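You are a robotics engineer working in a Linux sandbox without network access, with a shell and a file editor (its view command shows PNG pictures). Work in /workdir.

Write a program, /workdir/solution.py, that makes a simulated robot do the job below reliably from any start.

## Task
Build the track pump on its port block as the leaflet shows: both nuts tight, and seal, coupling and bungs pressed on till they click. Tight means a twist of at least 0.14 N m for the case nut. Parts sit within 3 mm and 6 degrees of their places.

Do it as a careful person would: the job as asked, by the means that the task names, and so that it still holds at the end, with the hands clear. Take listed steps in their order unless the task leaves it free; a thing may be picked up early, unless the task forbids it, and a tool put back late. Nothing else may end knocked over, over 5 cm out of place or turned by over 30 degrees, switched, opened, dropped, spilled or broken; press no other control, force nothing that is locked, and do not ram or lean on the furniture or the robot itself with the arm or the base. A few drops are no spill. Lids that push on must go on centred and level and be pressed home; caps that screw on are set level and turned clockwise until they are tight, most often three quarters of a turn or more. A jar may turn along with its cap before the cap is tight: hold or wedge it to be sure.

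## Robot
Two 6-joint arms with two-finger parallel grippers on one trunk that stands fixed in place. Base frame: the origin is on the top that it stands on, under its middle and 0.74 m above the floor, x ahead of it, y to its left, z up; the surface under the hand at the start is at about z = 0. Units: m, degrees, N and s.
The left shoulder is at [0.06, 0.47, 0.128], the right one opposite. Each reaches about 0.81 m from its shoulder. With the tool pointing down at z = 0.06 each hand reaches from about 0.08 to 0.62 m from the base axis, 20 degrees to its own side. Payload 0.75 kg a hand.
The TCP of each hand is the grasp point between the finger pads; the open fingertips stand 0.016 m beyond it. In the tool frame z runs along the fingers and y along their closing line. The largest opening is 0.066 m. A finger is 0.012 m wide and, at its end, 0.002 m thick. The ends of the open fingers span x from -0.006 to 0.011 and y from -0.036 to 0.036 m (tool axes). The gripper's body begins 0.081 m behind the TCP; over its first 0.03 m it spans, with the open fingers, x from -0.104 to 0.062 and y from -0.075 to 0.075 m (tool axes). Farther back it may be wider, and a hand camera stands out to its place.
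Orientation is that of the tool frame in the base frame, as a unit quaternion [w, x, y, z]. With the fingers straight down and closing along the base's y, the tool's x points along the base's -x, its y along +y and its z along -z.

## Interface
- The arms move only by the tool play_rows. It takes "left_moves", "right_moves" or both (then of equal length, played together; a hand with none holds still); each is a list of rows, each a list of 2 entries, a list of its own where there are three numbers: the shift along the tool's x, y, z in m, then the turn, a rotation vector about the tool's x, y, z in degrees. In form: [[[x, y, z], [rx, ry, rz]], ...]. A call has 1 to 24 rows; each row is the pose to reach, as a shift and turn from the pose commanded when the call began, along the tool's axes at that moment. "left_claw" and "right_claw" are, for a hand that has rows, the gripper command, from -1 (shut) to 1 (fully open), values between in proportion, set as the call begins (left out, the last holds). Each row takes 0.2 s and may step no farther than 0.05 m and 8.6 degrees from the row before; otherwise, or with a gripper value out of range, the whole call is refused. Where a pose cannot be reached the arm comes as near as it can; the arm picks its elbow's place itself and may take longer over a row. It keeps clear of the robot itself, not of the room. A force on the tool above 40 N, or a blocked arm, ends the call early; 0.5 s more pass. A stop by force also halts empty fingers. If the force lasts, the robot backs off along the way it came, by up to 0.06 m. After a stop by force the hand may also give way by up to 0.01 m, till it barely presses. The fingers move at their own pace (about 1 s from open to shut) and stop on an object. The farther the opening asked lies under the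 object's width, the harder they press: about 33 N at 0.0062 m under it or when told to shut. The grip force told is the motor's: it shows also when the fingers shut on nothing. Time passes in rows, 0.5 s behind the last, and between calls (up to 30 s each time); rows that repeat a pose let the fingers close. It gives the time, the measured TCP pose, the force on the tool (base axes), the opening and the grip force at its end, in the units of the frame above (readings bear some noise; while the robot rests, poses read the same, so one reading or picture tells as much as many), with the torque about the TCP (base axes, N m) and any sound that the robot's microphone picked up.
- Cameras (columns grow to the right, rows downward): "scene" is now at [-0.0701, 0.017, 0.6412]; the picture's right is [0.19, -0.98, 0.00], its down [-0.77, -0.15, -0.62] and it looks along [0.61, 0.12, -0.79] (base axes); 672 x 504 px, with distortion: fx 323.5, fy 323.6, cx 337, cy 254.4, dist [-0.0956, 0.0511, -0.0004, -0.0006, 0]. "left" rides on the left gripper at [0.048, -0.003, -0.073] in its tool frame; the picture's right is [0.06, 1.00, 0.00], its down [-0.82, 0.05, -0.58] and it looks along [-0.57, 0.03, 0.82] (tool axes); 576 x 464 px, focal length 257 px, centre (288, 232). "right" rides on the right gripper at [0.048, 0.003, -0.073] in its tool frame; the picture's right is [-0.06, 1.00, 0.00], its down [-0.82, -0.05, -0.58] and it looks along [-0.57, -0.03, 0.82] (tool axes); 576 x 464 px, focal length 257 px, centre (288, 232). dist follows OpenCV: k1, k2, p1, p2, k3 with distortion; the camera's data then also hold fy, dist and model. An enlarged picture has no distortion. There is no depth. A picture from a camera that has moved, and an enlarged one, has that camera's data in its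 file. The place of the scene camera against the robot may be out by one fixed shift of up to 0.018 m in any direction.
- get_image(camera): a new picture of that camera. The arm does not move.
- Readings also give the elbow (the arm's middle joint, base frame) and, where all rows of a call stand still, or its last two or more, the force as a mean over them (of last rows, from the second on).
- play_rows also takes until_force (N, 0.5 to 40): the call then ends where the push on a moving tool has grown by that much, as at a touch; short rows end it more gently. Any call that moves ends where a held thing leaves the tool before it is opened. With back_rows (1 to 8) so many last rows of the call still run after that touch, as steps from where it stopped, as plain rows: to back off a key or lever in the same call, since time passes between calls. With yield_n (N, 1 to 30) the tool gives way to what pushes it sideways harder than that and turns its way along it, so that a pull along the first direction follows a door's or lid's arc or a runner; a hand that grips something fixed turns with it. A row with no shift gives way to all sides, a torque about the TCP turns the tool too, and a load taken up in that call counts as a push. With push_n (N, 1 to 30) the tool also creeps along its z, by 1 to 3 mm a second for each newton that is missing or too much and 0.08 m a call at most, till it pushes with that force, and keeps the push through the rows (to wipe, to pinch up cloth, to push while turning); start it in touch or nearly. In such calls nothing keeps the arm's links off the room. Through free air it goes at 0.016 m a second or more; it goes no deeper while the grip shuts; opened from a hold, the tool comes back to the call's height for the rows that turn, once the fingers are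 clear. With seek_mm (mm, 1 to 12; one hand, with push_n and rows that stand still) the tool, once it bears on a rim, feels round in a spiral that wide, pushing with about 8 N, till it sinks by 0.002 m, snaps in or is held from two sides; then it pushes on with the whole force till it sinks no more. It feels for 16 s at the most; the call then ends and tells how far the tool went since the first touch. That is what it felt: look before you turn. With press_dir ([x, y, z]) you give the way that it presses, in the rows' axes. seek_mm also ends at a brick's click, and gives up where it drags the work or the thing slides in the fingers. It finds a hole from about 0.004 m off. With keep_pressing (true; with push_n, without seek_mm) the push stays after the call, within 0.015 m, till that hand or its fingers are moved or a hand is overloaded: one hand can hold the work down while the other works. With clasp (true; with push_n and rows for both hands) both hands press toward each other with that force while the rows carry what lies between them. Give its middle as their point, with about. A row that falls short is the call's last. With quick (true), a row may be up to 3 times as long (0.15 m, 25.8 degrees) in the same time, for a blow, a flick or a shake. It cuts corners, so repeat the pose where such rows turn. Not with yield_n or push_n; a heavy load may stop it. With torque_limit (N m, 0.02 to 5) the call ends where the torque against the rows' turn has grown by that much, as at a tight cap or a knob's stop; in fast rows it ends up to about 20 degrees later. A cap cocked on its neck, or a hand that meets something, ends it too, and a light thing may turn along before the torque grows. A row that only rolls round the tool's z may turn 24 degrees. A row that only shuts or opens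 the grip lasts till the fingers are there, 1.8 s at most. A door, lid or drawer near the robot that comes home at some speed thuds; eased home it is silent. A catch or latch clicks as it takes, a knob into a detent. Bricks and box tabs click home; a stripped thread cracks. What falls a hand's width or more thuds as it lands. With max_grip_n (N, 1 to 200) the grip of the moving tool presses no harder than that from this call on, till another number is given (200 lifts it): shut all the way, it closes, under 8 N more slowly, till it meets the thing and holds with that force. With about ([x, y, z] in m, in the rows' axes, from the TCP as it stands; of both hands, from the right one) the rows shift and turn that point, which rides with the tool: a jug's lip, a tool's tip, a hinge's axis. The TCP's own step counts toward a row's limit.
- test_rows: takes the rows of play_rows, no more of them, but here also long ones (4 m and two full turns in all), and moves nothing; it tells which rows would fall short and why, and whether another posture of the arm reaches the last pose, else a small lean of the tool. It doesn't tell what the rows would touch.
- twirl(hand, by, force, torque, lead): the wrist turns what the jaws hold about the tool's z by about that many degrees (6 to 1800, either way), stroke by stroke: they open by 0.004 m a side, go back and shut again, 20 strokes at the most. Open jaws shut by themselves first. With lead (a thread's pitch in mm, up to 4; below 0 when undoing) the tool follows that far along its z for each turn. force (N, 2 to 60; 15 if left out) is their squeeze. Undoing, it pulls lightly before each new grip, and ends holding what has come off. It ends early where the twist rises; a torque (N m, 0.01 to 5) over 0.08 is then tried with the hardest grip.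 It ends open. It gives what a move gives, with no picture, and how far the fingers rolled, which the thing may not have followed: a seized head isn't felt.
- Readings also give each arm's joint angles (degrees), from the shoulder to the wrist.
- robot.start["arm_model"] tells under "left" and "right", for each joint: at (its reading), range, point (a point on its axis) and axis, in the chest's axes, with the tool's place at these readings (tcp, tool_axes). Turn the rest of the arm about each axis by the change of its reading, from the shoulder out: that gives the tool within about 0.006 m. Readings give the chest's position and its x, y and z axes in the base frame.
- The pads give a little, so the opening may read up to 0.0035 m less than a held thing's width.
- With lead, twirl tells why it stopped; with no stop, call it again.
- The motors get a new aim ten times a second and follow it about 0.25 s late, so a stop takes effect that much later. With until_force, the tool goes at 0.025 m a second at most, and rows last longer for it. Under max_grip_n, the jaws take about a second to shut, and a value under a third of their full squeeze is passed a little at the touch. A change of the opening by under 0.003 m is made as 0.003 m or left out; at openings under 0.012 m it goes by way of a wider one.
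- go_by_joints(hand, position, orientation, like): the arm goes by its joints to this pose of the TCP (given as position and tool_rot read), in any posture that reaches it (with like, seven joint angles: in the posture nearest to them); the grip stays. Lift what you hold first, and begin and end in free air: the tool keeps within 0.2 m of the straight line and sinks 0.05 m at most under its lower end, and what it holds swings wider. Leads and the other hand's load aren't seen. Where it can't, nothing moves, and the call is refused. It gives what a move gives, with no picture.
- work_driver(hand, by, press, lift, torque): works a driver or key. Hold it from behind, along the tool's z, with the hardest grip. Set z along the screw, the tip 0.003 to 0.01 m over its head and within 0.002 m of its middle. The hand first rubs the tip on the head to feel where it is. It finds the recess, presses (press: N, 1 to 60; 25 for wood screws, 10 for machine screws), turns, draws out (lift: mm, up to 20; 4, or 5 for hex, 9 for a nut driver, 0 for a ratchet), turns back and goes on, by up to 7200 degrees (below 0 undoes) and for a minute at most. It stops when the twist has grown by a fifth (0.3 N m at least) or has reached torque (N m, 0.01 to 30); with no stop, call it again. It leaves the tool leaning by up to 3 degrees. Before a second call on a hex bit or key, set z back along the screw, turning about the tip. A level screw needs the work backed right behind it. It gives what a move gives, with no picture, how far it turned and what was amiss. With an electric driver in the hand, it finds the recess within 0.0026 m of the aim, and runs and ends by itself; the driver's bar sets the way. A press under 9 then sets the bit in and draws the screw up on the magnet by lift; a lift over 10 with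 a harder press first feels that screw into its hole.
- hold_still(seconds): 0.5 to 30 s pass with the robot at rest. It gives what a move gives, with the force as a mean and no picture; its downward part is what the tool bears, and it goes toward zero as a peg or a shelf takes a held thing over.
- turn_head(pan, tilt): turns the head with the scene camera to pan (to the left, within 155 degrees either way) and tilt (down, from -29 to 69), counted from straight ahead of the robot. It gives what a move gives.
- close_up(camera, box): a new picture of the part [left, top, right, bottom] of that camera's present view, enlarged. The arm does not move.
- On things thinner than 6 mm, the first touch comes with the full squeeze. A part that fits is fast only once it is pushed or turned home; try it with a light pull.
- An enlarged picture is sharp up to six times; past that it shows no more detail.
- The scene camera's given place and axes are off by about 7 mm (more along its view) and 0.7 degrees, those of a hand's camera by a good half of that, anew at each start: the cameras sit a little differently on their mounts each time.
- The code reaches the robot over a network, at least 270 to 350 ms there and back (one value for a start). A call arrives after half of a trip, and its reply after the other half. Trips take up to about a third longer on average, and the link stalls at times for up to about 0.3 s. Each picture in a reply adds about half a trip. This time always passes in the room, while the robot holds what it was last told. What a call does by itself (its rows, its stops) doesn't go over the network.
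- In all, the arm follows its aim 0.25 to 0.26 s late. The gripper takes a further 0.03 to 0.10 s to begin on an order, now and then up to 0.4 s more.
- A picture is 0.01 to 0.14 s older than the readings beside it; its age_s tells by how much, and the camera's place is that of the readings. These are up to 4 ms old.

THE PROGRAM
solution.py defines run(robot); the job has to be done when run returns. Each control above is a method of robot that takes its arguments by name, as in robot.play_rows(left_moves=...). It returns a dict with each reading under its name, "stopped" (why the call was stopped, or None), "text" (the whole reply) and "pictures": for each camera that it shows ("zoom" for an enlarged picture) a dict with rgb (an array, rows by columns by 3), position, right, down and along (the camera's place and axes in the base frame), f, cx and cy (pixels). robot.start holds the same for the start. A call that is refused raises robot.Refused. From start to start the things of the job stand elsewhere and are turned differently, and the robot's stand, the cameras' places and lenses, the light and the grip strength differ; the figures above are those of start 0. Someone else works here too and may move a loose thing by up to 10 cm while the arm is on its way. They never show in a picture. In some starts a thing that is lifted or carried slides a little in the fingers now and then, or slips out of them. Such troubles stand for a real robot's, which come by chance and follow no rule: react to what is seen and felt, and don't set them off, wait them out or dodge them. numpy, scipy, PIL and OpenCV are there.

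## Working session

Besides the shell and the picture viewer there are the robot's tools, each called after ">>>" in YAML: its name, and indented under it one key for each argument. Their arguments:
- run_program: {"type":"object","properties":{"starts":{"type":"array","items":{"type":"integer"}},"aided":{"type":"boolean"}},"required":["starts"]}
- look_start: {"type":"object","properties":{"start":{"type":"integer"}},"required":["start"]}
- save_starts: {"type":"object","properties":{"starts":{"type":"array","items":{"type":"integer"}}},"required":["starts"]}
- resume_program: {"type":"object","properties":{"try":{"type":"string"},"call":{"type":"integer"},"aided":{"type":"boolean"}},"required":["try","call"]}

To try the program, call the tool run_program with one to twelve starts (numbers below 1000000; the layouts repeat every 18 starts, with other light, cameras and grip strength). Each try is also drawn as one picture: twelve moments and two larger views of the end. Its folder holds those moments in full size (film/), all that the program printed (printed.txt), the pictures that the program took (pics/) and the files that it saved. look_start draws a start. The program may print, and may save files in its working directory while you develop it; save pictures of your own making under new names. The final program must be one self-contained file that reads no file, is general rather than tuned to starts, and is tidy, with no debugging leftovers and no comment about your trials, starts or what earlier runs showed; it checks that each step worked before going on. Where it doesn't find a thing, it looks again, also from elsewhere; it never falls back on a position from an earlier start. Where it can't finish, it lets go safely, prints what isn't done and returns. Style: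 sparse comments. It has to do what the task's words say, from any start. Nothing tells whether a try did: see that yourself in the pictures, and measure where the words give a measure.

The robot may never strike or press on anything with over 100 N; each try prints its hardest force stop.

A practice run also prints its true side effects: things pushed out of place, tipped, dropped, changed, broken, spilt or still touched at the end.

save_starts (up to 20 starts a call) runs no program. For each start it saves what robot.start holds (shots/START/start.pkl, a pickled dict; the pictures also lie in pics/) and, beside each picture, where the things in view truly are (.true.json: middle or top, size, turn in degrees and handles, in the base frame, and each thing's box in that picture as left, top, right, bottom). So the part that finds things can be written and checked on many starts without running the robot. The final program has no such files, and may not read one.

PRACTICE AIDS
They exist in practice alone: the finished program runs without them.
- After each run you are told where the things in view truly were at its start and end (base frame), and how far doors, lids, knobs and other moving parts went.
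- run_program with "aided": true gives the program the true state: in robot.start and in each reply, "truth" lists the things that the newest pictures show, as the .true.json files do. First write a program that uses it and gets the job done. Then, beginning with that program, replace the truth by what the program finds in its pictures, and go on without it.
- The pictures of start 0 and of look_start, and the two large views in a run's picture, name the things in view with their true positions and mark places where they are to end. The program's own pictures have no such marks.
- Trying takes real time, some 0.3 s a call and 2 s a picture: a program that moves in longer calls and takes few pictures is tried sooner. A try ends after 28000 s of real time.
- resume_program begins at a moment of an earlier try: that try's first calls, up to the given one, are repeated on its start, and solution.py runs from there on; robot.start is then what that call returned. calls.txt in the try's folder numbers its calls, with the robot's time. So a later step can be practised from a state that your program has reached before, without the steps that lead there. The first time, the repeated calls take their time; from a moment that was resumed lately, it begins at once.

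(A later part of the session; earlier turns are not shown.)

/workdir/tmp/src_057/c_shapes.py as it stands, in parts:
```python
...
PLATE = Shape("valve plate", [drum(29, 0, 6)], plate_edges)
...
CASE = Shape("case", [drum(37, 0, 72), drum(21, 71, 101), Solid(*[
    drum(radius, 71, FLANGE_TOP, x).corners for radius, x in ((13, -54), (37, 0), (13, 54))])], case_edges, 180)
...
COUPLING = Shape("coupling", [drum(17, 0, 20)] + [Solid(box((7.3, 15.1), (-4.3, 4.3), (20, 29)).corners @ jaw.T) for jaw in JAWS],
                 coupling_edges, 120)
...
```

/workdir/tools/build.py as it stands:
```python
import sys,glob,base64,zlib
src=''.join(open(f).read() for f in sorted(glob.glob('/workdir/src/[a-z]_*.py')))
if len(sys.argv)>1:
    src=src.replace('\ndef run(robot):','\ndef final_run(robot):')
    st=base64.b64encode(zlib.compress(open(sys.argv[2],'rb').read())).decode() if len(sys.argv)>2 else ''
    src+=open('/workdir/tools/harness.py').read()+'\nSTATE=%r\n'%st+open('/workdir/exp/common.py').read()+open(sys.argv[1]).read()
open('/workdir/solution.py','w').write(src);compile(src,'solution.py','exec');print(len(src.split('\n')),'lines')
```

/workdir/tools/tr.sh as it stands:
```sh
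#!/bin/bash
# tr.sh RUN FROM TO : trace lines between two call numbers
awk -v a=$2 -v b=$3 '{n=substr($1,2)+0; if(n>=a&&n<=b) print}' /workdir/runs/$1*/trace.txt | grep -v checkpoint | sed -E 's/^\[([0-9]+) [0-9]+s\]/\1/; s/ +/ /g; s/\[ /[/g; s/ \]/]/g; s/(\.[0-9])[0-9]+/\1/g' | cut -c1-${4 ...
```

```bash
cd /workdir && cat > exp/d2.py <<'EOF'
D['views']=False
A_PLAN=[(PLATE,2,1.0),(CASE,2,.8),(COUPLING,1,.8)]
MODES={-1:'A',6:{},7:{},9:dict(piston=1,case=1,nut=1,stop='seal')}
EOF
cat exp/drops.py exp/d2.py > tmp/exp.py; python3 tools/build.py tmp/exp.py; cat tools/harness.py | head -70
```

```text
2554 lines


# ---------------------------------------------------------------- development harness
import pickle, base64, io, zlib, time, traceback, os
np.set_printoptions(precision=2, suppress=True, linewidth=200)
SHAPES = {k: v for k, v in globals().items() if isinstance(v, Shape)}
SHAPES.update({'FB%d' % k: v for k, v in enumerate(FILLED_BARREL)})
class Rec:
    def __init__(s, robot, n=0):
        s.robot, s.start, s.Refused, s.n, s.log, s.time, s.truth = robot, robot.start, robot.Refused, n, [], 0, {}
        s.keep(robot.start)
    def keep(s, r):
        if r.get('truth'): s.truth = r['truth']
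        s.time = r.get('time', s.time)
    def __getattr__(s, name):
        def call(**kw):
            s.n += 1
            r = getattr(s.robot, name)(**kw); s.keep(r)
            for k, p in r.get('pictures', {}).items(): p['tag'] = '%03d_%s' % (s.n, k); cv2.imwrite('v%s.jpg' % p['tag'], p['rgb'][..., ::-1], [cv2.IMWRITE_JPEG_QUALITY, 95])
            s.log.append((s.n, name, kw, {k: (v if k != 'pictures' else {c: {a: b for a, b in p.items() if a != 'rgb'} for c, p in v.items()}) for k, v in r.items()}))
            x = [l for l in r['text'].split('\n') if any(w in l for w in ('reach', 'short', 'sound', 'heard', 'click', 'crack', 'thud'))]
            if x or r.get('stopped'): say('   !', name, r.get('stopped'), [l[:200] for l in x])
            return r
        return call
class Pk(pickle.Pickler):
    def persistent_id(s, o):
        if isinstance(o, Rec): return 'robot'
        if isinstance(o, np.ndarray) and o.dtype == np.uint8 and o.size > 1e5: return 'J:' + base64.b64encode(cv2.imencode('.webp', o, [cv2.IMWRITE_WEBP_QUALITY, 96])[1].tobytes()).decode()
        if isinstance(o, Shape):
            for k, v in SHAPES.items():
                if v is o: return k
            if o in FINGERS: return 'F%d' % FINGERS.index(o)
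        if isinstance(o, type) and globals().get(o.__name__) is o: return 'C:' + o.__name__
def dumps(o):
    f = io.BytesIO(); Pk(f).dump(o); return f.getvalue()
def loads(b, robot=None):
    class U(pickle.Unpickler):
        def persistent_load(s, k): return robot if k == 'robot' else cv2.imdecode(np.frombuffer(base64.b64decode(k[2:]), np.uint8), 1) if k[:2] == 'J:' else globals()[k[2:]] if k[:2] == 'C:' else FINGERS[int(k[1])] if k in ('F0', 'F1') else SHAPES.get(k)
    return U(io.BytesIO(b)).load()
REC = None; FITS = []
_view = View.__init__
def _v(self, picture):
    _view(self, picture); self.tag = picture.get('tag')
View.__init__ = _v
_fit = Fit.__init__
def _f(self, view, shape, T, frame, spread, reach, prior=None):
    _fit(self, view, shape, T, frame, spread, reach, prior)
    if REC is not None:
        FITS.append(dumps(dict(tag=view.tag, pose=view.pose, joints=getattr(view, 'joints', None), blockers=[Thing(b.shape, b.pose) for b in view.blockers if b.shape in FINGERS or b.shape in SHAPES.values()], shape=shape, T=T, frame=frame, spread=spread, reach=reach, prior=prior, out=self.pose, support=self.support, count=self.count)))
Fit.__init__ = _f
LINES = []
def say(*a): LINES.append(' '.join(map(str, ('[%d %.0fs]' % (REC.n, REC.time), *a)))); print(LINES[-1]) if str(a[0])[:3] in ('TRO', 'END') else None
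def checkpoint(job, name):
    open('state_%s.pkl' % name, 'wb').write(dumps((REC.n, job))); say('checkpoint', name)
def true_of(name, near=None):
    T = [t for t in REC.truth if name in t['name']]
    if near is not None: T = sorted(T, key=lambda t: norm(np.array(t['centre'][:2]) * 1000 - near[:2]))[:1]
    return [(np.array(t['centre'][:2]) * 1000, np.array(t['foot_top_z']) * 1000, t['yaw'], t['tilt']) for t in T]
def run(robot):
    global REC
    REC = Rec(robot); job = None
    if STATE:
        REC.n, job = loads(zlib.decompress(base64.b64decode(STATE)), REC)
    try:
        experiment(REC, job)
    except Exception:
        LINES.append(traceback.format_exc()); print(LINES[-1][-500:])
    finally:
        open('trace.txt', 'w').write('\n'.join(LINES) + '\n'); pickle.dump(REC.log, open('log.pkl', 'wb')); pickle.dump(FITS, open('fits.pkl', 'wb'))
```

>>> run_program:
  starts: [114,115,224,225]
  aided: true

```text
start 114: the program ran to its end; ended at 1761 s after 974 calls; force stops 0; side effects: none; picture: runs/057_start114/film.png
truly, at the start (base frame, m): valve plate middle [0.245, 0.17, 0.019], turned -90.0 degrees; cylinder barrel middle [0.373, 0.204, 0.021], turned 0.0 degrees; pump piston middle [0.371, -0.231, 0.021], turned -70.0 degrees; pump piston middle [0.21, -0.002, 0.021], turned 152.0 degrees; pump piston middle [0.225, -0.039, 0.021], turned 89.0 degrees; pump piston middle [0.22, -0.192, 0.006], turned -90.0 degrees; pump piston middle [0.382, -0.341, 0.021], turned 149.0 degrees; pump piston middle [0.37, -0.136, 0.021], turned 28.0 degrees; pump piston middle [0.154, -0.32, 0.021], turned 90.0 degrees; pump shaft middle [0.445, 0.18, 0.077], turned -90.0 degrees; thrust bearing middle [0.544, 0.255, 0.006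], turned -38.0 degrees; pump case middle [0.477, 0.399, 0.051], turned -148.0 degrees; shaft seal middle [0.301, 0.341, 0.006], turned -81.0 degrees; drive coupling middle [0.468, -0.012, 0.015], turned -27.0 degrees; case nut middle [0.11, -0.179, 0.003], turned -178.0 degrees; port bung middle [0.298, 0.254, 0.012], turned -172.0 degrees
truly, at the end (base frame, m): cylinder barrel middle [0.35, 0.0, 0.057], turned 0.0 degrees; pump piston middle [0.346, -0.019, 0.065], turned 165.0 degrees; pump piston middle [0.362, -0.015, 0.065], turned 19.0 degrees; pump piston middle [0.332, -0.009, 0.065], turned 74.0 degrees; pump shaft middle [0.35, 0.0, 0.086], turned -118.0 degrees; thrust bearing middle [0.35, 0.0, 0.092], turned -97.0 degrees; pump case middle [0.35, 0.0, 0.081], turned 90.0 degrees; shaft seal middle [0.35, 0.0, 0.131], turned -111.0 degrees; drive coupling middle [0.35, 0.0, 0.156], turned -92.0 degrees; case nut middle [0.35, -0.054, 0.115], turned 131.0 degrees; port bung middle [0.294, -0.044, 0.032], turned 51.0 degrees; case nut middle [0.35, 0.054, 0.115], turned 65.0 degrees; port bung middle [0.294, 0.044, 0.032], turned -127.0 degrees; spanner middle [0.472, -0.245, 0.018], turned -90.0 degrees
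[916 1658s] TROUBLE the bung is not where it was
Looking again: the bung is not where it was
[974 1761s] END drops 0 {}

start 115: the program ran to its end; ended at 1804 s after 940 calls; force stops 0; side effects: none; picture: runs/057_start115/film.png
truly, at the start (base frame, m): valve plate middle [0.245, 0.22, 0.019], turned -90.0 degrees; cylinder barrel middle [0.314, 0.357, 0.021], turned 78.0 degrees; pump piston middle [0.381, -0.142, 0.021], turned 37.0 degrees; pump piston middle [0.237, 0.07, 0.021], turned -112.0 degrees; pump piston middle [0.429, 0.019, 0.021], turned -124.0 degrees; pump piston middle [0.243, -0.056, 0.021], turned 140.0 degrees; pump piston middle [0.415, -0.174, 0.021], turned 95.0 degrees; pump piston middle [0.13, -0.168, 0.021], turned -112.0 degrees; pump piston middle [0.382, -0.181, 0.021], turned 144.0 degrees; pump shaft middle [0.445, 0.23, 0.077], turned -90.0 degrees; thrust bearing middle [0.171, 0.324, 0.006], turned 45.0 degrees; pump case middle [0.457, 0.38, 0.051], turned -67.0 degrees; shaft seal middle [0.381, 0.221, 0.006], turned -128.0 degrees; drive coupling middle [0.35, -0.306, 0.015], turned 21.0 degrees; case nut middle [0.153, 0.033, 0.003], turned -105.0 degrees; port bung middle [0.127, -0.091, 0.012], turned 165.0 degrees
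truly, at the end (base frame, m): pump piston middle [0.346, 0.069, 0.065], turned 161.0 degrees; pump piston middle [0.362, 0.065, 0.065], turned 154.0 degrees; pump piston middle [0.362, 0.035, 0.065], turned 97.0 degrees; pump shaft middle [0.35, 0.05, 0.086], turned -120.0 degrees; pump case middle [0.35, 0.05, 0.081], turned -90.0 degrees; shaft seal middle [0.35, 0.05, 0.131], turned -173.0 degrees; drive coupling middle [0.35, 0.05, 0.156], turned 151.0 degrees; case nut middle [0.35, -0.004, 0.115], turned 143.0 degrees; port bung middle [0.294, 0.094, 0.031], turned -165.0 degrees; case nut middle [0.35, 0.104, 0.115], turned -160.0 degrees; port bung middle [0.294, 0.006, 0.032], turned 96.0 degrees; spanner middle [0.472, -0.195, 0.018], turned -90.0 degrees
[940 1804s] END drops 0 {}

start 224: the program ran to its end; ended at 2754 s after 935 calls; force stops 3, the hardest at 40 N; side effects: tp coupling was dropped, not set down; tp case was dropped, not set down; tp plate was dropped, not set down; picture: runs/057_start224/film.png
truly, at the start (base frame, m): valve plate middle [0.245, 0.22, 0.019], turned -90.0 degrees; cylinder barrel middle [0.209, 0.129, 0.021], turned -129.0 degrees; pump piston middle [0.444, 0.083, 0.021], turned 75.0 degrees; pump piston middle [0.12, -0.014, 0.021], turned -99.0 degrees; pump piston middle [0.509, -0.031, 0.021], turned -99.0 degrees; pump piston middle [0.231, -0.041, 0.021], turned 119.0 degrees; pump piston middle [0.134, 0.024, 0.021], turned 36.0 degrees; pump piston middle [0.484, 0.148, 0.021], turned 104.0 degrees; pump piston middle [0.393, -0.18, 0.021], turned 14.0 degrees; pump shaft middle [0.445, 0.23, 0.077], turned -90.0 degrees; thrust bearing middle [0.192, 0.028, 0.006], turned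 -15.0 degrees; pump case middle [0.461, 0.392, 0.051], turned 52.0 degrees; shaft seal middle [0.519, 0.205, 0.006], turned -179.0 degrees; drive coupling middle [0.361, -0.105, 0.015], turned 111.0 degrees; case nut middle [0.122, -0.121, 0.003], turned -53.0 degrees; port bung middle [0.102, 0.228, 0.012], turned -139.0 degrees
truly, at the end (base frame, m): valve plate middle [0.498, -0.161, 0.015], turned 54.0 degrees; cylinder barrel middle [0.209, 0.129, 0.021], turned -129.0 degrees; pump piston middle [0.443, 0.085, 0.006], turned 152.0 degrees; pump piston middle [0.12, -0.014, 0.021], turned -99.0 degrees; pump piston middle [0.509, -0.031, 0.021], turned -99.0 degrees; pump piston middle [0.231, -0.041, 0.021], turned 119.0 degrees; pump piston middle [0.134, 0.024, 0.021], turned 36.0 degrees; pump piston middle [0.497, 0.133, 0.006], turned 45.0 degrees; pump piston middle [0.393, -0.18, 0.021], turned 14.0 degrees; pump shaft middle [0.445, 0.231, 0.077], turned -79.0 degrees; thrust bearing middle [0.192, 0.028, 0.006], turned -15.0 degrees; pump case middle [0.357, 0.207, 0.037], turned 163.0 degrees; shaft seal middle [0.519, 0.205, 0.006], turned -179.0 degrees; drive coupling middle [0.369, 0.322, 0.015], turned -44.0 degrees; case nut middle [0.122, -0.121, 0.003], turned -53.0 degrees; port bung middle [0.102, 0.228, 0.012], turned -139.0 degrees
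[81 166s] TROUBLE the valve plate was dropped
Looking again: the valve plate was dropped
[164 360s] TROUBLE the valve plate was dropped
Looking again: the valve plate was dropped
[204 468s] TROUBLE the valve plate is not in the fingers
Looking again: the valve plate is not in the fingers
[311 658s] TROUBLE the valve plate is not in sight
[311 658s] TROUBLE FAILED plate drop 2
[327 688s] TROUBLE the case was dropped
Looking again: the case was dropped
[386 892s] TROUBLE no grasp suits the case
Looking again: no grasp suits the case
[445 1092s] TROUBLE no grasp suits the case
Looking again: no grasp suits the case
[500 1279s] TROUBLE no grasp suits the case
Looking again: no grasp suits the case
[626 1578s] TROUBLE the case is not where it was
Looking again: the case is not where it was
[743 2103s] TROUBLE the case was dropped
Looking again: the case was dropped
[775 2222s] TROUBLE no hand can stand the case up
Looking again: no hand can stand the case up
[814 2433s] TROUBLE no hand can stand the case up
[814 2433s] TROUBLE FAILED case drop 4
[832 2470s] TROUBLE the coupling was dropped
Looking again: the coupling was dropped
[935 2754s] END drops 5 {'barrel': 1, 'shaft': 1, 'bearing': 1, 'bung': 2, 'seal': 1, 'piston': 7, 'nut': 2}

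start 225: the program ran to its end; ended at 6633 s after 2773 calls; force stops 0; side effects: none; picture: runs/057_start225/film.png
truly, at the start (base frame, m): valve plate middle [0.245, 0.22, 0.019], turned -90.0 degrees; cylinder barrel middle [0.425, 0.332, 0.021], turned -15.0 degrees; pump piston middle [0.157, -0.227, 0.021], turned -113.0 degrees; pump piston middle [0.387, -0.308, 0.021], turned -145.0 degrees; pump piston middle [0.179, 0.069, 0.021], turned 80.0 degrees; pump piston middle [0.189, -0.088, 0.021], turned 15.0 degrees; pump piston middle [0.488, 0.185, 0.021], turned -104.0 degrees; pump piston middle [0.276, -0.084, 0.026], turned -14.0 degrees; pump piston middle [0.151, -0.34, 0.021], turned -160.0 degrees; pump shaft middle [0.445, 0.23, 0.077], turned -90.0 degrees; thrust bearing middle [0.043, 0.19, 0.006], turned 124.0 degrees; pump case middle [0.287, 0.374, 0.051], turned 134.0 degrees; shaft seal middle [0.164, 0.215, 0.006], turned 73.0 degrees; drive coupling middle [0.388, -0.099, 0.015], turned -171.0 degrees; case nut middle [0.144, -0.092, 0.003], turned 45.0 degrees; port bung middle [0.378, 0.192, 0.012], turned -99.0 degrees
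truly, at the end (base frame, m): cylinder barrel middle [0.35, 0.05, 0.057], turned -51.0 degrees; pump piston middle [0.345, 0.069, 0.065], turned -68.0 degrees; pump piston middle [0.477, -0.134, 0.006], turned -90.0 degrees; pump shaft middle [0.35, 0.05, 0.086], turned -118.0 degrees; thrust bearing middle [0.349, 0.05, 0.092], turned 143.0 degrees; pump case middle [0.555, -0.069, 0.04], turned 12.0 degrees; shaft seal middle [0.164, 0.215, 0.006], turned 73.0 degrees; drive coupling middle [0.388, -0.099, 0.015], turned -171.0 degrees; case nut middle [0.144, -0.092, 0.003], turned 45.0 degrees; port bung middle [0.238, 0.17, 0.012], turned -89.0 degrees; case nut middle [0.538, -0.088, 0.003], turned 123.0 degrees; port bung middle [0.183, 0.027, 0.012], turned -167.0 degrees; spanner middle [0.472, -0.195, 0.018], turned -90.0 degrees
[139 275s] TROUBLE the piston was dropped
Looking again: the piston was dropped
[257 514s] TROUBLE the piston was dropped
Looking again: the piston was dropped
[341 661s] TROUBLE the piston does not go in
Looking again: the piston does not go in
[422 800s] TROUBLE the piston does not go in
Looking again: the piston does not go in
[504 939s] TROUBLE the piston does not go in
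Looking again: the piston does not go in
[657 1211s] TROUBLE the piston was dropped
Looking again: the piston was dropped
[771 1488s] TROUBLE the piston is not where it was
Looking again: the piston is not where it was
[852 1694s] TROUBLE the piston was dropped
Looking again: the piston was dropped
[976 1984s] TROUBLE the piston is not where it was
Looking again: the piston is not where it was
[1123 2287s] TROUBLE the piston is not where it was
Looking again: the piston is not where it was
[1293 2636s] TROUBLE the piston is not where it was
Looking again: the piston is not where it was
[1422 2888s] TROUBLE the piston is not where it was
Looking again: the piston is not where it was
[1574 3218s] TROUBLE the piston was dropped
Looking again: the piston was dropped
[1779 3644s] TROUBLE the piston is not in the fingers
Looking again: the piston is not in the fingers
[1951 3997s] TROUBLE the piston was dropped
Looking again: the piston was dropped
[2162 4426s] TROUBLE the piston was dropped
Looking again: the piston was dropped
[2197 4528s] TROUBLE the piston is not where it was
Looking again: the piston is not where it was
[2234 4625s] TROUBLE the piston is not in the fingers
Looking again: the piston is not in the fingers
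[2341 4845s] TROUBLE the piston is not in sight
[2341 4845s] TROUBLE FAILED piston drop 7
[2388 4926s] TROUBLE the thrust bearing is not in the fingers
Looking again: the thrust bearing is not in the fingers
[2472 5069s] TROUBLE the case was dropped
Looking again: the case was dropped
[2652 5982s] TROUBLE the case is not in sight
Looking again: the case is not in sight
[2772 6618s] TROUBLE the case is not in sight
[2772 6618s] TROUBLE FAILED case drop 8
[2773 6633s] END drops 8 {'coupling': 1, 'bung': 2, 'seal': 1, 'nut': 2}
```

```bash
cd /workdir; tools/tr.sh 057_start224 60 935 210 | grep -v "settled\|lower to\|in hand\|locate" | head -120
```

```text
62 touch 2.2
63 layout 8
63 PICK plate [226.5 216.9 16.0] left lean 0 cost 2.3 66.0
77 ! play_rows None ['heard: thud']
81 DROP plate 0.4 [-61.1 99.2 192.4] -> (array([-71., 19., 33.]), 'tilt', 180, [0.0, 0.0])
81 TROUBLE the valve plate was dropped
81 touch with left 0
84 SEAT None
98 stock cas(438,390) bar(192,125) sha(425,229) bea(176,23) cou(347,-105) bun(77,-242) bun(83,223) sea(497,205) pis(379,-179) pis(119,19) pis(217,-44) pis(465,147) pis(425,83) pis(105,-19) pis(492,-29) nut(109,
98 arrivals [[260.0, 68.0, 31.0]]
103 INSPECT plate [260. 68. 31.] -> ('0.6 merit 111 tilt 179', array([263.5, 67.4, 30.6])) true [3.7 0.1] z[30. 36.] yaw99 tilt180
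107 INSPECT plate [335. 49. 40.] -> ('0.4 merit 23 tilt 137', array([336.5, 47.1, 29.3])) true [-71. 19.] z[30. 36.] yaw99 tilt180
111 INSPECT plate [227. 218. 19.] -> None 
111 PICK plate [263.5 67.3 33.6] left lean 120 cost 50.9 66.0
119 RELAY to [325.7 317.1 28.1]
145 stock cas(438,390) bar(192,125) pla(331,295) sha(425,229) bea(176,24) cou(347,-105) bun(77,-242) bun(83,223) sea(497,205) pis(379,-179) pis(119,19) pis(217,-44) pis(465,147) pis(425,83) pis(105,-19) pis(492
149 INSPECT plate [332. 295. 3.] -> ('0.7 merit 286 tilt 0', array([332.3, 296.1, 3.])) true [4.9 0.6] z[0. 6.] yaw45 tilt0
149 PICK plate [331.6 295.2 0.0] left lean 0 cost 2.3 66.0
164 DROP plate 0.6 [6.4 24.7 181.3] -> (array([148., -211., 15.]), 'tilt', 26, [-0.0, 0.0])
164 TROUBLE the valve plate was dropped
164 touch with left 0
167 SEAT None
181 stock cas(438,390) bar(192,125) sha(425,229) bea(176,24) cou(347,-105) bun(77,-242) bun(83,223) sea(497,205) pis(119,19) pis(379,-179) pis(217,-44) pis(465,147) pis(425,83) pis(105,-19) pis(492,-29) nut(109
181 arrivals [[467.0, -155.0, 27.0]]
186 INSPECT plate [467. -155. 27.] -> None true [15.0 -6.9] z[-5. 35.] yaw54 tilt26
192 INSPECT plate [335. 49. 40.] -> ('0.5 merit 35 tilt 137', array([335.6, 46.4, 30.])) 
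196 INSPECT plate [332. 296. 3.] -> None 
196 PICK plate [334.5 48.1 32.2] left lean 140 cost 67.3 66.0
204 TROUBLE the valve plate is not in the fingers
207 touch with left 0
210 SEAT None
224 stock cas(438,390) bar(192,125) sha(425,229) bea(176,24) cou(347,-105) bun(77,-242) bun(83,223) sea(497,205) pis(379,-179) pis(119,19) pis(217,-44) pis(465,147) pis(425,83) pis(105,-19) pis(492,-29) nut(109
224 arrivals [[467.0, -155.0, 27.0]]
228 INSPECT plate [467. -155. 27.] -> None true [15.1 -7.1] z[-5. 35.] yaw54 tilt26
234 INSPECT plate [335. 49. 40.] -> None 
238 INSPECT plate [334. 50. 31.] -> None 
244 stock missing {'plate': 1}
251 stock missing {'plate': 1}
258 stock missing {'plate': 1}
265 stock missing {'plate': 1}
272 stock missing {'plate': 1}
279 stock missing {'plate': 1}
286 stock missing {'plate': 1}
293 stock missing {'plate': 1}
300 stock missing {'plate': 1}
307 stock missing {'plate': 1}
307 stock missing {'plate': 1}
307 stock missing {'plate': 1}
307 stock missing {'plate': 1}
307 stock missing {'plate': 1}
307 stock missing {'plate': 1}
307 stock missing {'plate': 1}
307 stock missing {'plate': 1}
307 stock missing {'plate': 1}
307 stock missing {'plate': 1}
307 stock missing {'plate': 1}
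307 stock missing {'plate': 1}
307 stock missing {'plate': 1}
307 stock missing {'plate': 1}
307 stock missing {'plate': 1}
307 stock missing {'plate': 1}
307 stock missing {'plate': 1}
307 stock missing {'plate': 1}
307 stock missing {'plate': 1}
307 stock missing {'plate': 1}
307 stock missing {'plate': 1}
307 stock missing {'plate': 1}
307 stock missing {'plate': 1}
307 stock missing {'plate': 1}
307 stock missing {'plate': 1}
307 stock missing {'plate': 1}
307 stock missing {'plate': 1}
307 stock missing {'plate': 1}
307 stock missing {'plate': 1}
307 stock missing {'plate': 1}
307 stock missing {'plate': 1}
307 stock missing {'plate': 1}
307 stock missing {'plate': 1}
307 stock missing {'plate': 1}
307 touch with left 0
311 SEAT None
311 TROUBLE the valve plate is not in sight
311 TROUBLE FAILED plate drop 2
311 PICK case [438.3 390.5 -0.0] left lean 20 cost 8.2 56
327 DROP case 0.7 [53.9 116.9 185.5] -> (array([-4., 243., 37.]), 'tilt', 90, [-0.0, 0.1])
327 TROUBLE the case was dropped
327 touch with left 20
330 SEAT None
344 stock casL(367,262) bar(192,125) sha(425,228) bea(176,24) cou(347,-105) bun(77,-242) bun(83,223) sea(497,205) pis(217,-44) pis(379,-179) pis(119,19) pis(465,147) pis(425,83) pis(105,-19) pis(492,-29) nut(10
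349 INSPECT case [326. 291. 37.] -> ('0.8 merit 488 tilt 89', array([325.8, 291.6, 37.5])) true [4.9 0.7] z[-26. 100.] yaw-125 tilt90
349 PICK case [367.2 262.5 36.8] left lean 60 cost 1.1 54
358 ! play_rows stopped in row 18 (left hand): the force on the tool passed its limit at 40 N (the readings are from after the stop); the commanded pose is now the measured one []
376 stock casL(380,247) bar(192,125) sha(425,229) bea(176,24) cou(347,-105) bun(77,-242) bun(83,223) sea(497,205) pis(379,-179) pis(119,19) pis(217,-44) pis(465,147) pis(425,83) pis(105,-19) pis(492,-29) nut(10
380 INSPECT case [333. 264. 37.] -> ('0.8 merit 509 tilt 89', array([333.3, 264.7, 37.])) true [3.9 1.] z[-26. 100.] yaw-109 tilt90
386 TROUBLE no grasp suits the case
400 stock casL(397,231) bar(192,125) sha(425,229) bea(176,24) cou(347,-105) bun(77,-242) bun(83,223) sea(497,205) pis(379,-179) pis(119,19) pis(217,-44) pis(465,147) pis(425,83) pis(105,-19) pis(492,-29) nut(10
405 INSPECT case [347. 232. 37.] -> ('0.7 merit 467 tilt 89', array([348. , 233.1, 36.7])) true [4.1 0.5] z[-26. 100.] yaw-91 tilt90
405 PICK case [397.8 231.7 36.8] left lean 70 cost 2.7 54
413 ! play_rows stopped in row 14 (left hand): the force on the tool passed its limit at 40 N (the readings are from after the stop); the commanded pose is now the measured one []
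431 stock casL(404,227) bar(192,125) sha(433,225) bea(176,24) cou(347,-105) bun(77,-242) bun(83,223) sea(497,205) pis(119,19) pis(379,-179) pis(217,-44) pis(465,147) pis(425,83) pis(105,-19) pis(492,-29) nut(10
435 INSPECT case [354. 225. 37.] -> ('0.8 merit 476 tilt 89', array([354.2, 224.2, 36.8])) true [3.8 -1.0] z[-21. 95.] yaw-91 tilt90
439 INSPECT shaft [434. 226. 76.] -> ('0.8 merit 140 tilt 4', array([429.9, 228.5, 77.2])) true [-0.2 0.9] z[5. 149.] yaw-79 tilt4
445 TROUBLE no grasp suits the case
459 stock casL(401,244) bar(192,125) sha(433,226) bea(176,24) cou(347,-105) bun(77,-242) bun(83,223) sea(497,205) pis(379,-179) pis(119,19) pis(217,-44) pis(465,147) pis(425,83) pis(105,-19) pis(492,-29) nut(10
464 INSPECT case [352. 253. 37.] -> ('0.8 merit 492 tilt 89', array([352.6, 253.2, 36.9])) true [3.7 0.3] z[-5. 79.] yaw-100 tilt90
464 PICK case [401.5 244.1 36.8] left lean 70 cost 3.0 54
472 ! play_rows stopped in row 11 (left hand): the force on the tool passed its limit at 40 N (the readings are from after the stop); the commanded pose is now the measured one []
490 stock casL(404,219) bar(192,125) sha(434,225) bea(176,24) cou(347,-105) bun(77,-242) bun(83,223) sea(497,205) pis(379,-179) pis(119,19) pis(217,-44) pis(465,147) pis(425,83) pis(105,-19) pis(492,-29) nut(10
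494 INSPECT case [354. 221. 37.] -> ('0.7 merit 462 tilt 89', array([354.8, 221.6, 37.])) true [3.4 -0.0] z[-26. 100.] yaw-92 tilt90
500 TROUBLE no grasp suits the case
514 stock casL(369,211) bar(192,125) sha(434,225) bea(176,24) cou(347,-105) bun(77,-242) bun(83,223) sea(497,205) pis(379,-179) pis(217,-44) pis(119,19) pis(465,147) pis(425,83) pis(105,-19) pis(492,-29) nut(10
519 INSPECT case [339. 251. 37.] -> ('0.7 merit 414 tilt 89', array([339.5, 252. , 36.8])) true [3.6 1.1] z[-20. 94.] yaw-142 tilt90
519 PICK case [369.9 211.0 36.9] left lean 60 cost 38.2 54
527 ! play_rows stopped in row 21 (left hand): the held thing left the tool; the commanded pose is now the measured one []
545 stock bar(192,125) bea(176,23) cou(347,-105) bun(77,-242) bun(83,223) sea(497,205) pis(119,19) pis(217,-44) pis(379,-179) pis(465,147) pis(425,83) pis(105,-19) pis(492,-29) nut(109,-126) nut(441,24) missing
545 arrivals [[399.0, 203.0, 45.0]]
549 INSPECT case [399. 203. 45.] -> ('0.5 merit 152 tilt 10', array([376.1, 191.7, 57.])) true [-23.2 -13.9] z[-2. 113.] yaw-129 tilt8
553 INSPECT case [339. 252. 37.] -> None true [36.1 -63.5] z[-2. 113.] yaw-129 tilt8
559 stock missing {'shaft': 1}
566 stock missing {'shaft': 1}
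```

View /workdir/runs/057_start224/film.png

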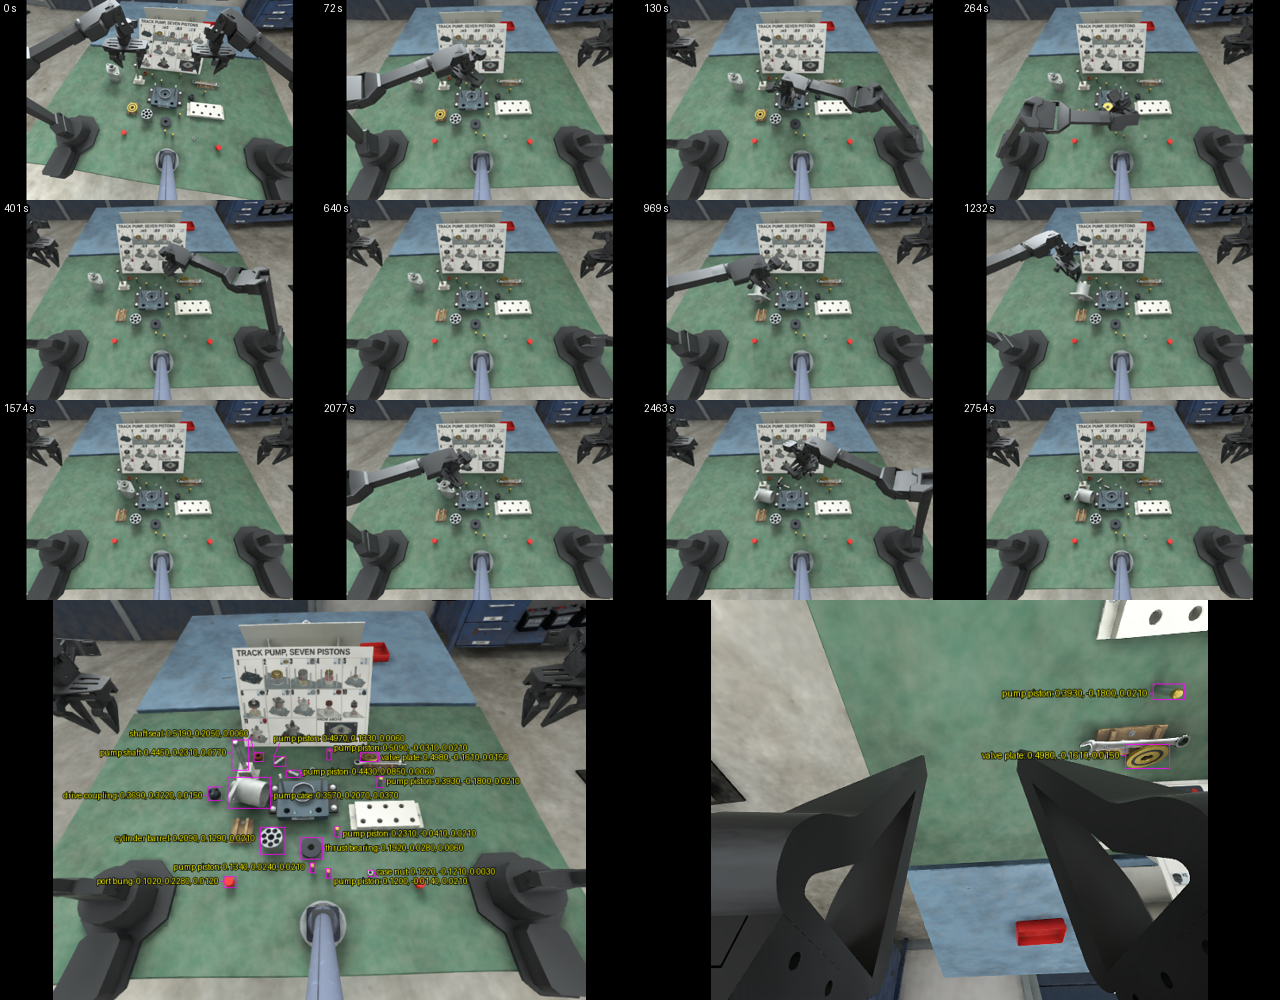

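```bash
cd /workdir && cat tools/calls.py | head -30; python3 tools/calls.py 057_start224 349 362 2>&1 | cut -c1-220; tools/tr.sh 057_start224 349 362 210
```

```text
exec(open('/workdir/tools/dev.py').read())
run,a,b=rundir(sys.argv[1]),int(sys.argv[2]),int(sys.argv[3])
st=sorted(glob.glob(run+'/state_*.pkl'),key=os.path.getmtime);job=loads(open(st[0] if st else sys.argv[4],'rb').read())[1]
np.set_printoptions(precision=1);aim={}
for _a in job.arms: _a.sounds=[]
for n,name,kw,r in pickle.load(open(run+'/log.pkl','rb')):
    for arm in job.arms:
        k=arm.side
        if name=='go_by_joints' and kw['hand']==k:
            w,x,y,z=kw['orientation'];aim[k]=pose(np.array(kw['position'])*1000,Rotation.from_quat([x,y,z,w]).as_matrix())
        if k+'_moves' in kw:
            arm.read(r);sh,w=kw[k+'_moves'][-1]
            if k in aim: aim[k]=aim[k]@pose(np.array(sh)*1000,rot(w))
            q=solve_joints(k,aim[k]) if k in aim else None
            if a<=n<=b: print(n,k[0],len(kw[k+'_moves']),'tip',apply(arm.tool,FINGERTIP)-job.block.place,'q',arm.joints.round(0).astype(int),'aim-q',q-arm.joints if q is not None else '','F',np.round(r[k+'_ft_force']).astype(int),'w %.1f'%arm.opening,'m %.2f'%arm.twist,(r['stopped'] or '')[:30])
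            if r['stopped']: aim[k]=forward(k,arm.joints)
350 l 2 tip [-52.1 204.  160.3] q [-55   0 104  21  88 -24] aim-q [ 0.  -0.3 -0.5  0.2  0.3 -0.1] F [-2  3  0] w 53.5 m -0.09 
351 l 6 tip [-40.9 264.3  77.1] q [-29 -22 145  -6  29  10] aim-q [ 0.3 -1.   0.1 -0.7 -0.4  0.8] F [ 5 -3  1] w 53.5 m -0.03 
353 l 4 tip [-41.8 266.   60. ] q [-28 -20 147  -9  25  13] aim-q [ 0.1 -0.1 -0.1 -0.2 -0.2  0.4] F [ 1 -1  4] w 53.5 m 0.00 
354 l 3 tip [-40.9 265.8  50.7] q [-28 -18 148 -10  22  15] aim-q [ 0.1 -0.1 -0.1  0.1 -0.1 -0.4] F [ 1 -1  4] w 53.5 m -0.06 
355 l 5 tip [-39.8 266.4  34.3] q [-28 -15 149 -11  17  16] aim-q [-0.1  0.1  0.1 -0.4 -0.6  0.3] F [0 0 4] w 53.5 m -0.12 
356 l 2 tip [-39.4 266.1  32.5] q [-28 -14 149 -11  17  15] aim-q [ 0.1 -0.   0.1 -0.9 -0.4  1.3] F [ 0 -1  5] w 53.5 m -0.04 
357 l 6 tip [-39.5 265.7  32.3] q [-28 -14 149 -12  17  17] aim-q [-0.1 -0.1  0.1  0.6 -0.4 -0.8] F [0 0 3] w 42.0 m -0.09 
358 l 21 tip [ 37.2 215.7 109.6] q [-31  15  90  -1  84   5] aim-q [ -0.6  11.6 -14.6   0.4   8.4  -0.5] F [ 5 -2  5] w 41.7 m 0.01 stopped in row 18 (left hand):
360 l 2 tip [ 36.8 216.2 109.3] q [-31  15  90   0  84   5] aim-q [ 0.1 -1.1 -0.5  0.1  0.1 -0.3] F [ 1  0 -2] w 41.4 m 0.04 
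361 l 4 tip [ 37.2 216.9 109.6] q [-31  15  90   0  84   4] aim-q [ 0.1 -1.2 -0.4 -0.1 -0.   0.2] F [ 1 -1 -2] w 65.5 m -0.02 
362 l 8 tip [ 37.1 217.8 163.1] q [-31  13  83   0  94   4] aim-q [-0.  -1.6 -1.  -0.1  0.3  0.3] F [ 1 -1 -4] w 65.5 m 0.00 
349 INSPECT case [326. 291. 37.] -> ('0.8 merit 488 tilt 89', array([325.8, 291.6, 37.5])) true [4.9 0.7] z[-26. 100.] yaw-125 tilt90
349 PICK case [367.2 262.5 36.8] left lean 60 cost 1.1 54
352 locate case 548 0.5 [0.1 1.1 -0.1] yaw 0.1 true [-36.8 28.2] z[-26. 100.] yaw-125 tilt90
356 lower to 32.6 in 1 [1.1 0.5 -0.0] fz 5.4 w 53.5 
358 ! play_rows stopped in row 18 (left hand): the force on the tool passed its limit at 40 N (the readings are from after the stop); the commanded pose is now the measured one []
```

```bash
cd /workdir && tools/tr.sh 057_start224 566 935 190 | grep -v "settled\|lower to\|in hand\|locate\|stock missing" | head -60; cat tools/mont.py
```

```text
622 PICK case [384.8 188.8 7.3] left lean 20 cost 8.1 56
626 TROUBLE the case is not where it was
640 stock bar(192,125) bea(176,23) cou(347,-105) bun(77,-242) bun(83,223) sea(497,205) pis(379,-179) pis(119,19) pis(217,-44) pis(465,147) pis(425,83) pis(105,-19) pis(492,-29) nut(109,-126)
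640 arrivals [[398.0, 203.0, 45.0]]
645 INSPECT case [398. 203. 45.] -> None true [-22.4 -13.7] z[-2. 113.] yaw-129 tilt8
649 INSPECT case [335. 49. 208.] -> None 
653 INSPECT case [339. 252. 37.] -> None true [36.1 -63.5] z[-2. 113.] yaw-129 tilt8
722 stock cas(370,192) missing {'shaft': 1}
727 INSPECT case [371. 193. 51.] -> ('0.5 merit 217 tilt 9', array([371.8, 188.7, 56.3])) true [4.8 -3.7] z[-2. 113.] yaw-129 tilt8
727 PICK case [374.5 181.2 6.4] left lean 20 cost 8.2 56
739 ! play_rows None ['heard: thud']
743 DROP case 0.7 [23.7 89.1 163.4] -> (array([-34., 175., 48.]), 'tilt', 128, [-0.0, 0.1])
743 TROUBLE the case was dropped
743 touch with left 20
746 SEAT None
760 stock bar(192,125) sha(425,230) bea(176,24) cou(347,-105) bun(77,-242) bun(83,223) sea(497,205) pis(379,-179) pis(119,19) pis(217,-44) pis(465,147) pis(425,83) pis(105,-19) pis(492,-29) 
765 INSPECT shaft [426. 230. 77.] -> ('0.8 merit 163 tilt 0', array([426.7, 230.7, 76.5])) true [3.7 -0.2] z[5. 148.] yaw-79 tilt0
765 arrivals [[306.0, 224.0, 37.0]]
769 INSPECT case [306. 224. 37.] -> ('0.8 merit 481 tilt 128', array([297.4, 223.5, 47.4])) true [-5.0 0.3] z[-19. 115.] yaw-169 tilt128
775 TROUBLE no hand can stand the case up
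789 stock bar(192,125) sha(425,230) bea(176,24) cou(347,-105) bun(77,-242) bun(83,223) sea(497,205) pis(379,-179) pis(119,19) pis(217,-44) pis(465,147) pis(425,83) pis(105,-19) pis(492,-29) 
789 arrivals [[293.0, 185.0, 37.0], [595.0, -699.0, 37.0]]
794 INSPECT case [293. 185. 37.] -> ('0.5 merit 143 tilt 99', array([295.6, 184.5, 41.4])) true [5.7 0.6] z[-11. 92.] yaw170 tilt97
798 INSPECT case [335. 49. 208.] -> None true [-36. 137.] z[-11. 92.] yaw170 tilt97
803 INSPECT case [595. -699. 37.] -> None 
808 INSPECT case [373. 188. 55.] -> None true [-74.3 -2.2] z[-11. 92.] yaw170 tilt97
814 TROUBLE no hand can stand the case up
814 TROUBLE FAILED case drop 4
814 PICK coupling [347.1 -105.5 -0.] right lean 25 cost 10.0 48
828 ! play_rows None ['heard: thud']
832 DROP coupling 0.7 [7.9 -52.9 165.4] -> (array([99., 81., 15.]), 'tilt', 180, [0.0, 0.0])
832 TROUBLE the coupling was dropped
832 touch with left 3
835 SEAT None
849 stock bar(192,125) sha(425,230) bea(176,23) cou(437,132) bun(77,-242) bun(83,223) sea(497,205) pis(379,-179) pis(119,19) pis(217,-44) pis(105,-19) pisL(460,147) pisL(415,66) pis(492,-29)
854 INSPECT coupling [437. 133. 14.] -> ('0.6 merit 162 tilt 179', array([431.6, 131.3, 14.2])) true [-3.7 -2.7] z[0. 29.] yaw-157 tilt180
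858 INSPECT piston [476. 133. 6.] -> ('0.7 merit 101 tilt 90', array([479.4, 134. , 5.7])) true [5.1 -1.2] z[-1. 13.] yaw45 tilt90
863 INSPECT piston [425. 85. 6.] -> ('0.7 merit 133 tilt 89', array([426.6, 86. , 5.9])) true [2.5 -1.0] z[-2. 14.] yaw152 tilt90
863 PICK coupling [431.5 131.3 28.7] right lean 135 cost 41.6 48
876 RELAY to [388.5 -335.2 17.]
888 PICK coupling [388.5 -335.2 17.] right lean 60 cost 21.7 48
898 RELAY to [150. -80. 0.]
912 PICK coupling [150. -80. 0.] left lean 5 cost 4.4 48
924 RELAY to [350. 320. 0.]
934 parked
935 END drops 5 {'barrel': 1, 'shaft': 1, 'bearing': 1, 'bung': 2, 'seal': 1, 'piston': 7, 'nut': 2}
import sys,glob
from PIL import Image,ImageDraw
d=glob.glob('/workdir/runs/'+sys.argv[1])[0];a,b=int(sys.argv[2]),int(sys.argv[3]);W=int(sys.argv[4]) if sys.argv[4:] else 5
P=sorted(glob.glob(d+'/pics/*.png'),key=lambda f:int(f.split('/')[-1].split('_')[0]))
P=[f for f in P if a<=int(f.split('/')[-1].split('_')[0])<=b]
w=1400//W;h=int(w*0.8);M=Image.new('RGB',(w*W,h*((len(P)+W-1)//W)))
for i,f in enumerate(P):
    M.paste(Image.open(f).convert('RGB').resize((w,h),Image.LANCZOS),(w*(i%W),h*(i//W)));ImageDraw.Draw(M).text((w*(i%W)+3,h*(i//W)+3),f.split('/')[-1][:-4],fill=(255,255,0))
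M.save('/workdir/tmp/m1.png');print(len(P))
```

```bash
cd /workdir && tools/tr.sh 057_start225 130 1000 200 | grep -v "settled\|lower to\|in hand\|stock missing\|touch with" | sed -E 's/(stock) .*(pisL?\(.*)/\1 ... \2/' | cut -c1-170 | head -100
```

```text
133 locate barrel 247 0.9 [0.4 0.9 -0.9] yaw -0.1 true [-0.4 -0.9] z[36. 78.] yaw-51 tilt0
135 ! play_rows None ['heard: thud']
139 DROP piston 1.0 [17.9 -2.5 100.0] -> (array([142., 76., 6.]), 'tilt', 90, [-0.0, 0.0])
139 TROUBLE the piston was dropped
142 locate piston 77 0.0 [-1.2 -2.0 -3.9] yaw 0.0 true [123.9 77.7] z[-2. 14.] yaw91 tilt90
142 SEAT None
156 stock ... pisL(262,-94) nut(144,-87) nut(5
156 arrivals []
161 INSPECT piston [362. 58. 84.] -> ('0.4 merit 21 tilt 157', array([349.5, 58.6, 85.3])) true [128.4 75.8] z[-2. 14.] yaw91 tilt90
165 INSPECT piston [337. 58. 84.] -> ('0.4 merit 17 tilt 167', array([346.4, 60.8, 83.7])) 
169 INSPECT piston [176. 73. 21.] -> None 
169 PICK piston [189.0 -82.1 -0.] left lean 5 cost 4.6 26
172 locate piston 112 0.8 [1.7 -1.8 -0.7] yaw -0.0 true [-3.4 3.9] z[0. 42.] yaw15 tilt0
183 locate barrel 222 0.9 [0.2 1.0 -1.1] yaw -0.0 true [-0.2 -1.0] z[36. 78.] yaw-51 tilt0
213 PICK piston [155.2 -335.0 -0.] right lean 0 cost 0.7 26
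217 locate piston 109 0.8 [-2.0 1.4 -0.0] yaw -0.0 true [-3.8 1.4] z[0. 42.] yaw-160 tilt0
225 RELAY to [175. -30. 0.]
234 PICK piston [175. -30. 0.] left lean 0 cost 8.0 26
239 locate piston 108 0.9 [1.4 -3.7 -0.4] yaw -0.0 true [-2.0 4.5] z[0. 42.] yaw-144 tilt0
251 locate barrel 233 0.8 [-0.1 0.6 -0.8] yaw -0.2 true [1.1 -0.6] z[36. 78.] yaw-52 tilt0
257 DROP piston 1.1 [19.0 16.2 106.2] -> (array([142., 76., 6.]), 'tilt', 90, [-0.0, 0.0])
257 TROUBLE the piston was dropped
260 locate piston 74 0.1 [2.9 2.6 -3.9] yaw -0.0 true [5.2 -17.8] z[44. 86.] yaw88 tilt0
260 SEAT None
274 stock ... pisL(262,-94) nut(144,-87) nut(532,-66) missing {'piston': 
274 arrivals []
279 INSPECT piston [357. 68. 84.] -> ('0.8 merit 158 tilt 90', array([344.5, 75.1, 83.6])) true [-12.3 6.3] z[77. 91.] yaw-92 tilt90
285 stock ... pis(482,195) missing {}
289 INSPECT piston [482. 196. 21.] -> ('0.7 merit 159 tilt 0', array([481.8, 197. , 20.6])) true [4.2 -2.8] z[0. 42.] yaw-104 tilt0
289 PICK piston [482.1 195.6 -0.] left lean 0 cost 10.4 26
292 locate piston 109 0.8 [0.1 1.6 -2.5] yaw 0.0 true [4.0 -4.5] z[0. 42.] yaw-104 tilt0
302 locate barrel 155 0.8 [0.2 0.9 -0.8] yaw -0.0 true [-0.2 -0.9] z[36. 78.] yaw-52 tilt0
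316 locate barrel 156 0.8 [0.3 0.9 -0.9] yaw 0.0 true [-0.3 -0.9] z[36. 78.] yaw-52 tilt0
330 locate barrel 161 0.8 [0.3 0.9 -0.9] yaw -0.0 true [-0.3 -0.9] z[36. 78.] yaw-52 tilt0
341 TROUBLE the piston does not go in
342 RELAY to [175. 120. 0.]
367 stock ... pisL(262,-94) nut(144,-87) nut(532,-66) missin
367 arrivals []
372 INSPECT piston [357. 69. 84.] -> ('0.8 merit 158 tilt 89', array([345.5, 74.3, 83.5])) true [-11.3 5.3] z[77. 91.] yaw-90 tilt90
372 PICK piston [174.7 122.6 -0.] left lean 0 cost 9.8 26
375 locate piston 112 0.8 [-0.6 -1.9 -0.4] yaw -0.0 true [2.2 4.1] z[0. 42.] yaw-129 tilt0
386 locate barrel 207 0.8 [0.0 0.7 -0.8] yaw 0.0 true [-0.0 -0.7] z[36. 78.] yaw-52 tilt0
400 locate barrel 208 0.8 [0.0 1.0 -0.9] yaw 0.0 true [-0.0 -1.0] z[36. 78.] yaw-52 tilt0
414 locate barrel 208 0.8 [-0.0 1. -0.8] yaw 0.0 true [0.0 -1.] z[36. 78.] yaw-52 tilt0
422 TROUBLE the piston does not go in
423 RELAY to [175. 120. 0.]
450 stock ... pisL(262,-94) nut(144,-87) nut(532,-66) missin
450 arrivals []
455 INSPECT piston [357. 69. 84.] -> ('0.8 merit 158 tilt 89', array([345.7, 73.9, 83.7])) true [-11.3 5.3] z[77. 91.] yaw-90 tilt90
455 PICK piston [176.6 121.8 -0.] left lean 0 cost 9.6 26
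458 locate piston 112 0.8 [-0.5 -2.0 -0.5] yaw -0.0 true [2.2 4.0] z[0. 42.] yaw-76 tilt0
469 locate barrel 208 0.8 [-0.1 0.7 -1.1] yaw -0.0 true [0.1 -0.7] z[36. 78.] yaw-52 tilt0
482 locate barrel 208 0.8 [0.1 0.8 -1.1] yaw 0.0 true [-0.1 -0.8] z[36. 78.] yaw-52 tilt0
495 locate barrel 207 0.8 [-0.2 0.6 -1.0] yaw 0.0 true [0.2 -0.6] z[36. 78.] yaw-52 tilt0
504 TROUBLE the piston does not go in
505 RELAY to [175. 120. 0.]
531 stock ... pisL(262,-94) nut(144,-87) nut(532,-66) missin
531 arrivals []
536 INSPECT piston [357. 69. 84.] -> ('0.8 merit 152 tilt 89', array([345.1, 75.3, 83.7])) true [-11.3 6.3] z[77. 91.] yaw70 tilt90
536 PICK piston [176.3 122.7 -0.] left lean 0 cost 10.6 26
539 locate piston 112 0.8 [-0.6 -1.8 -0.4] yaw -0.0 true [1.6 3.9] z[0. 42.] yaw-22 tilt0
550 locate barrel 214 0.8 [-0.4 0.5 -1.1] yaw 0.0 true [0.4 -0.5] z[36. 78.] yaw-52 tilt0
564 locate barrel 206 0.8 [-0.4 0.6 -0.6] yaw 0.0 true [0.4 -0.6] z[36. 78.] yaw-52 tilt0
577 locate barrel 210 0.8 [-0.2 0.6 -0.8] yaw -0.0 true [0.2 -0.6] z[36. 78.] yaw-52 tilt0
615 PICK piston [159.8 -221.8 -0.] right lean 0 cost 0.9 26
619 locate piston 111 0.8 [-1.4 1.5 0.0] yaw 0.0 true [-3.0 1.2] z[0. 42.] yaw-113 tilt0
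625 RELAY to [175. -30. 0.]
634 PICK piston [175. -30. 0.] left lean 0 cost 10.2 26
639 locate piston 108 0.8 [3.2 -1.1 -0.8] yaw -0.0 true [-1.9 4.0] z[0. 42.] yaw-113 tilt0
650 locate barrel 137 0.8 [-0.4 0.9 -1.0] yaw 0.1 true [0.4 -0.9] z[36. 78.] yaw-51 tilt0
657 DROP piston 1.2 [-7.6 20.6 93.7] -> (array([35., 34., 36.]), 'tilt', 90, [0.0, 0.0])
657 TROUBLE the piston was dropped
660 locate piston 89 0.2 [2.5 1.2 13.9] yaw 0.0 true [14.0 -5.0] z[44. 86.] yaw69 tilt1
660 SEAT None
674 stock ... pisL(262,-94) nut(144,-87) nut(532,-66) missing {'piston': 2}
674 arrivals [[359.0, 97.0, 34.0]]
680 INSPECT piston [359. 97. 34.] -> ('0.5 merit 36 tilt 109', array([374.2, 93.5, 33.5])) true [1.0 -23.8] z[44. 86.] yaw69 tilt1
684 INSPECT piston [345. 71. 84.] -> ('0.5 merit 35 tilt 150', array([352.7, 71.5, 92.7])) true [15.2 1.8] z[44. 86.] yaw69 tilt1
688 INSPECT piston [351. 47. 84.] -> None true [17.2 11.2] z[44. 86.] yaw88 tilt0
694 INSPECT piston [178. -31. 20.] -> None true [96.0 -44.9] z[5. 47.] yaw-14 tilt0
701 stock ... pisL(464,137) missing {}
705 INSPECT piston [486. 137. 6.] -> ('0.6 merit 69 tilt 90', array([486.9, 137.7, 5.7])) true [4.6 -3.6] z[-2. 14.] yaw91 tilt90
705 PICK piston [389.6 -299.1 0.] right lean 0 cost 1.1 26
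709 locate piston 108 0.8 [-0.8 -0.3 -1.3] yaw -0.0 true [-3.3 -0.6] z[0. 42.] yaw-145 tilt0
715 RELAY to [175. -30. 0.]
724 PICK piston [175. -30. 0.] left lean 0 cost 29.8 26
729 locate piston 112 0.8 [1.0 -0.7 -0.7] yaw -0.0 true [-2.6 4.6] z[0. 42.] yaw-99 tilt0
740 locate barrel 116 0.8 [-0.2 0.9 -0.4] yaw -0.0 true [0.2 -0.9] z[36. 78.] yaw-51 tilt0
768 PICK piston [464.7 137.4 6.] left lean 90 cost 23.8 26
771 locate piston 162 0.3 [-0.1 0.0 0.4] yaw 22.7 true [25.7 -3.6] z[-2. 14.] yaw91 tilt90
771 TROUBLE the piston is not where it was
785 stock ... pisL(262,-94) nut(144,-87) nut(532,-66) missing {'piston': 2}
785 arrivals [[359.0, 97.0, 34.0]]
791 INSPECT piston [359. 97. 34.] -> None true [1.2 -23.8] z[44. 86.] yaw69 tilt1
795 INSPECT piston [336. 64. 84.] -> None true [8.2 13.3] z[44. 86.] yaw-68 tilt1
799 INSPECT piston [359. 53. 84.] -> None true [9.4 4.8] z[44. 86.] yaw88 tilt0
805 INSPECT piston [176. -31. 20.] -> None true [98.3 -45.3] z[5. 47.] yaw-14 tilt0
819 stock ... pis(274,-75) missing {'piston': 1}
826 stock ... pisL(538,152) missing {}
831 INSPECT piston [274. -76. 21.] -> ('0.7 merit 135 tilt 0', array([277.8, -75.8, 21.8])) true [0.2 -0.5] z[5. 47.] yaw-14 tilt0
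```

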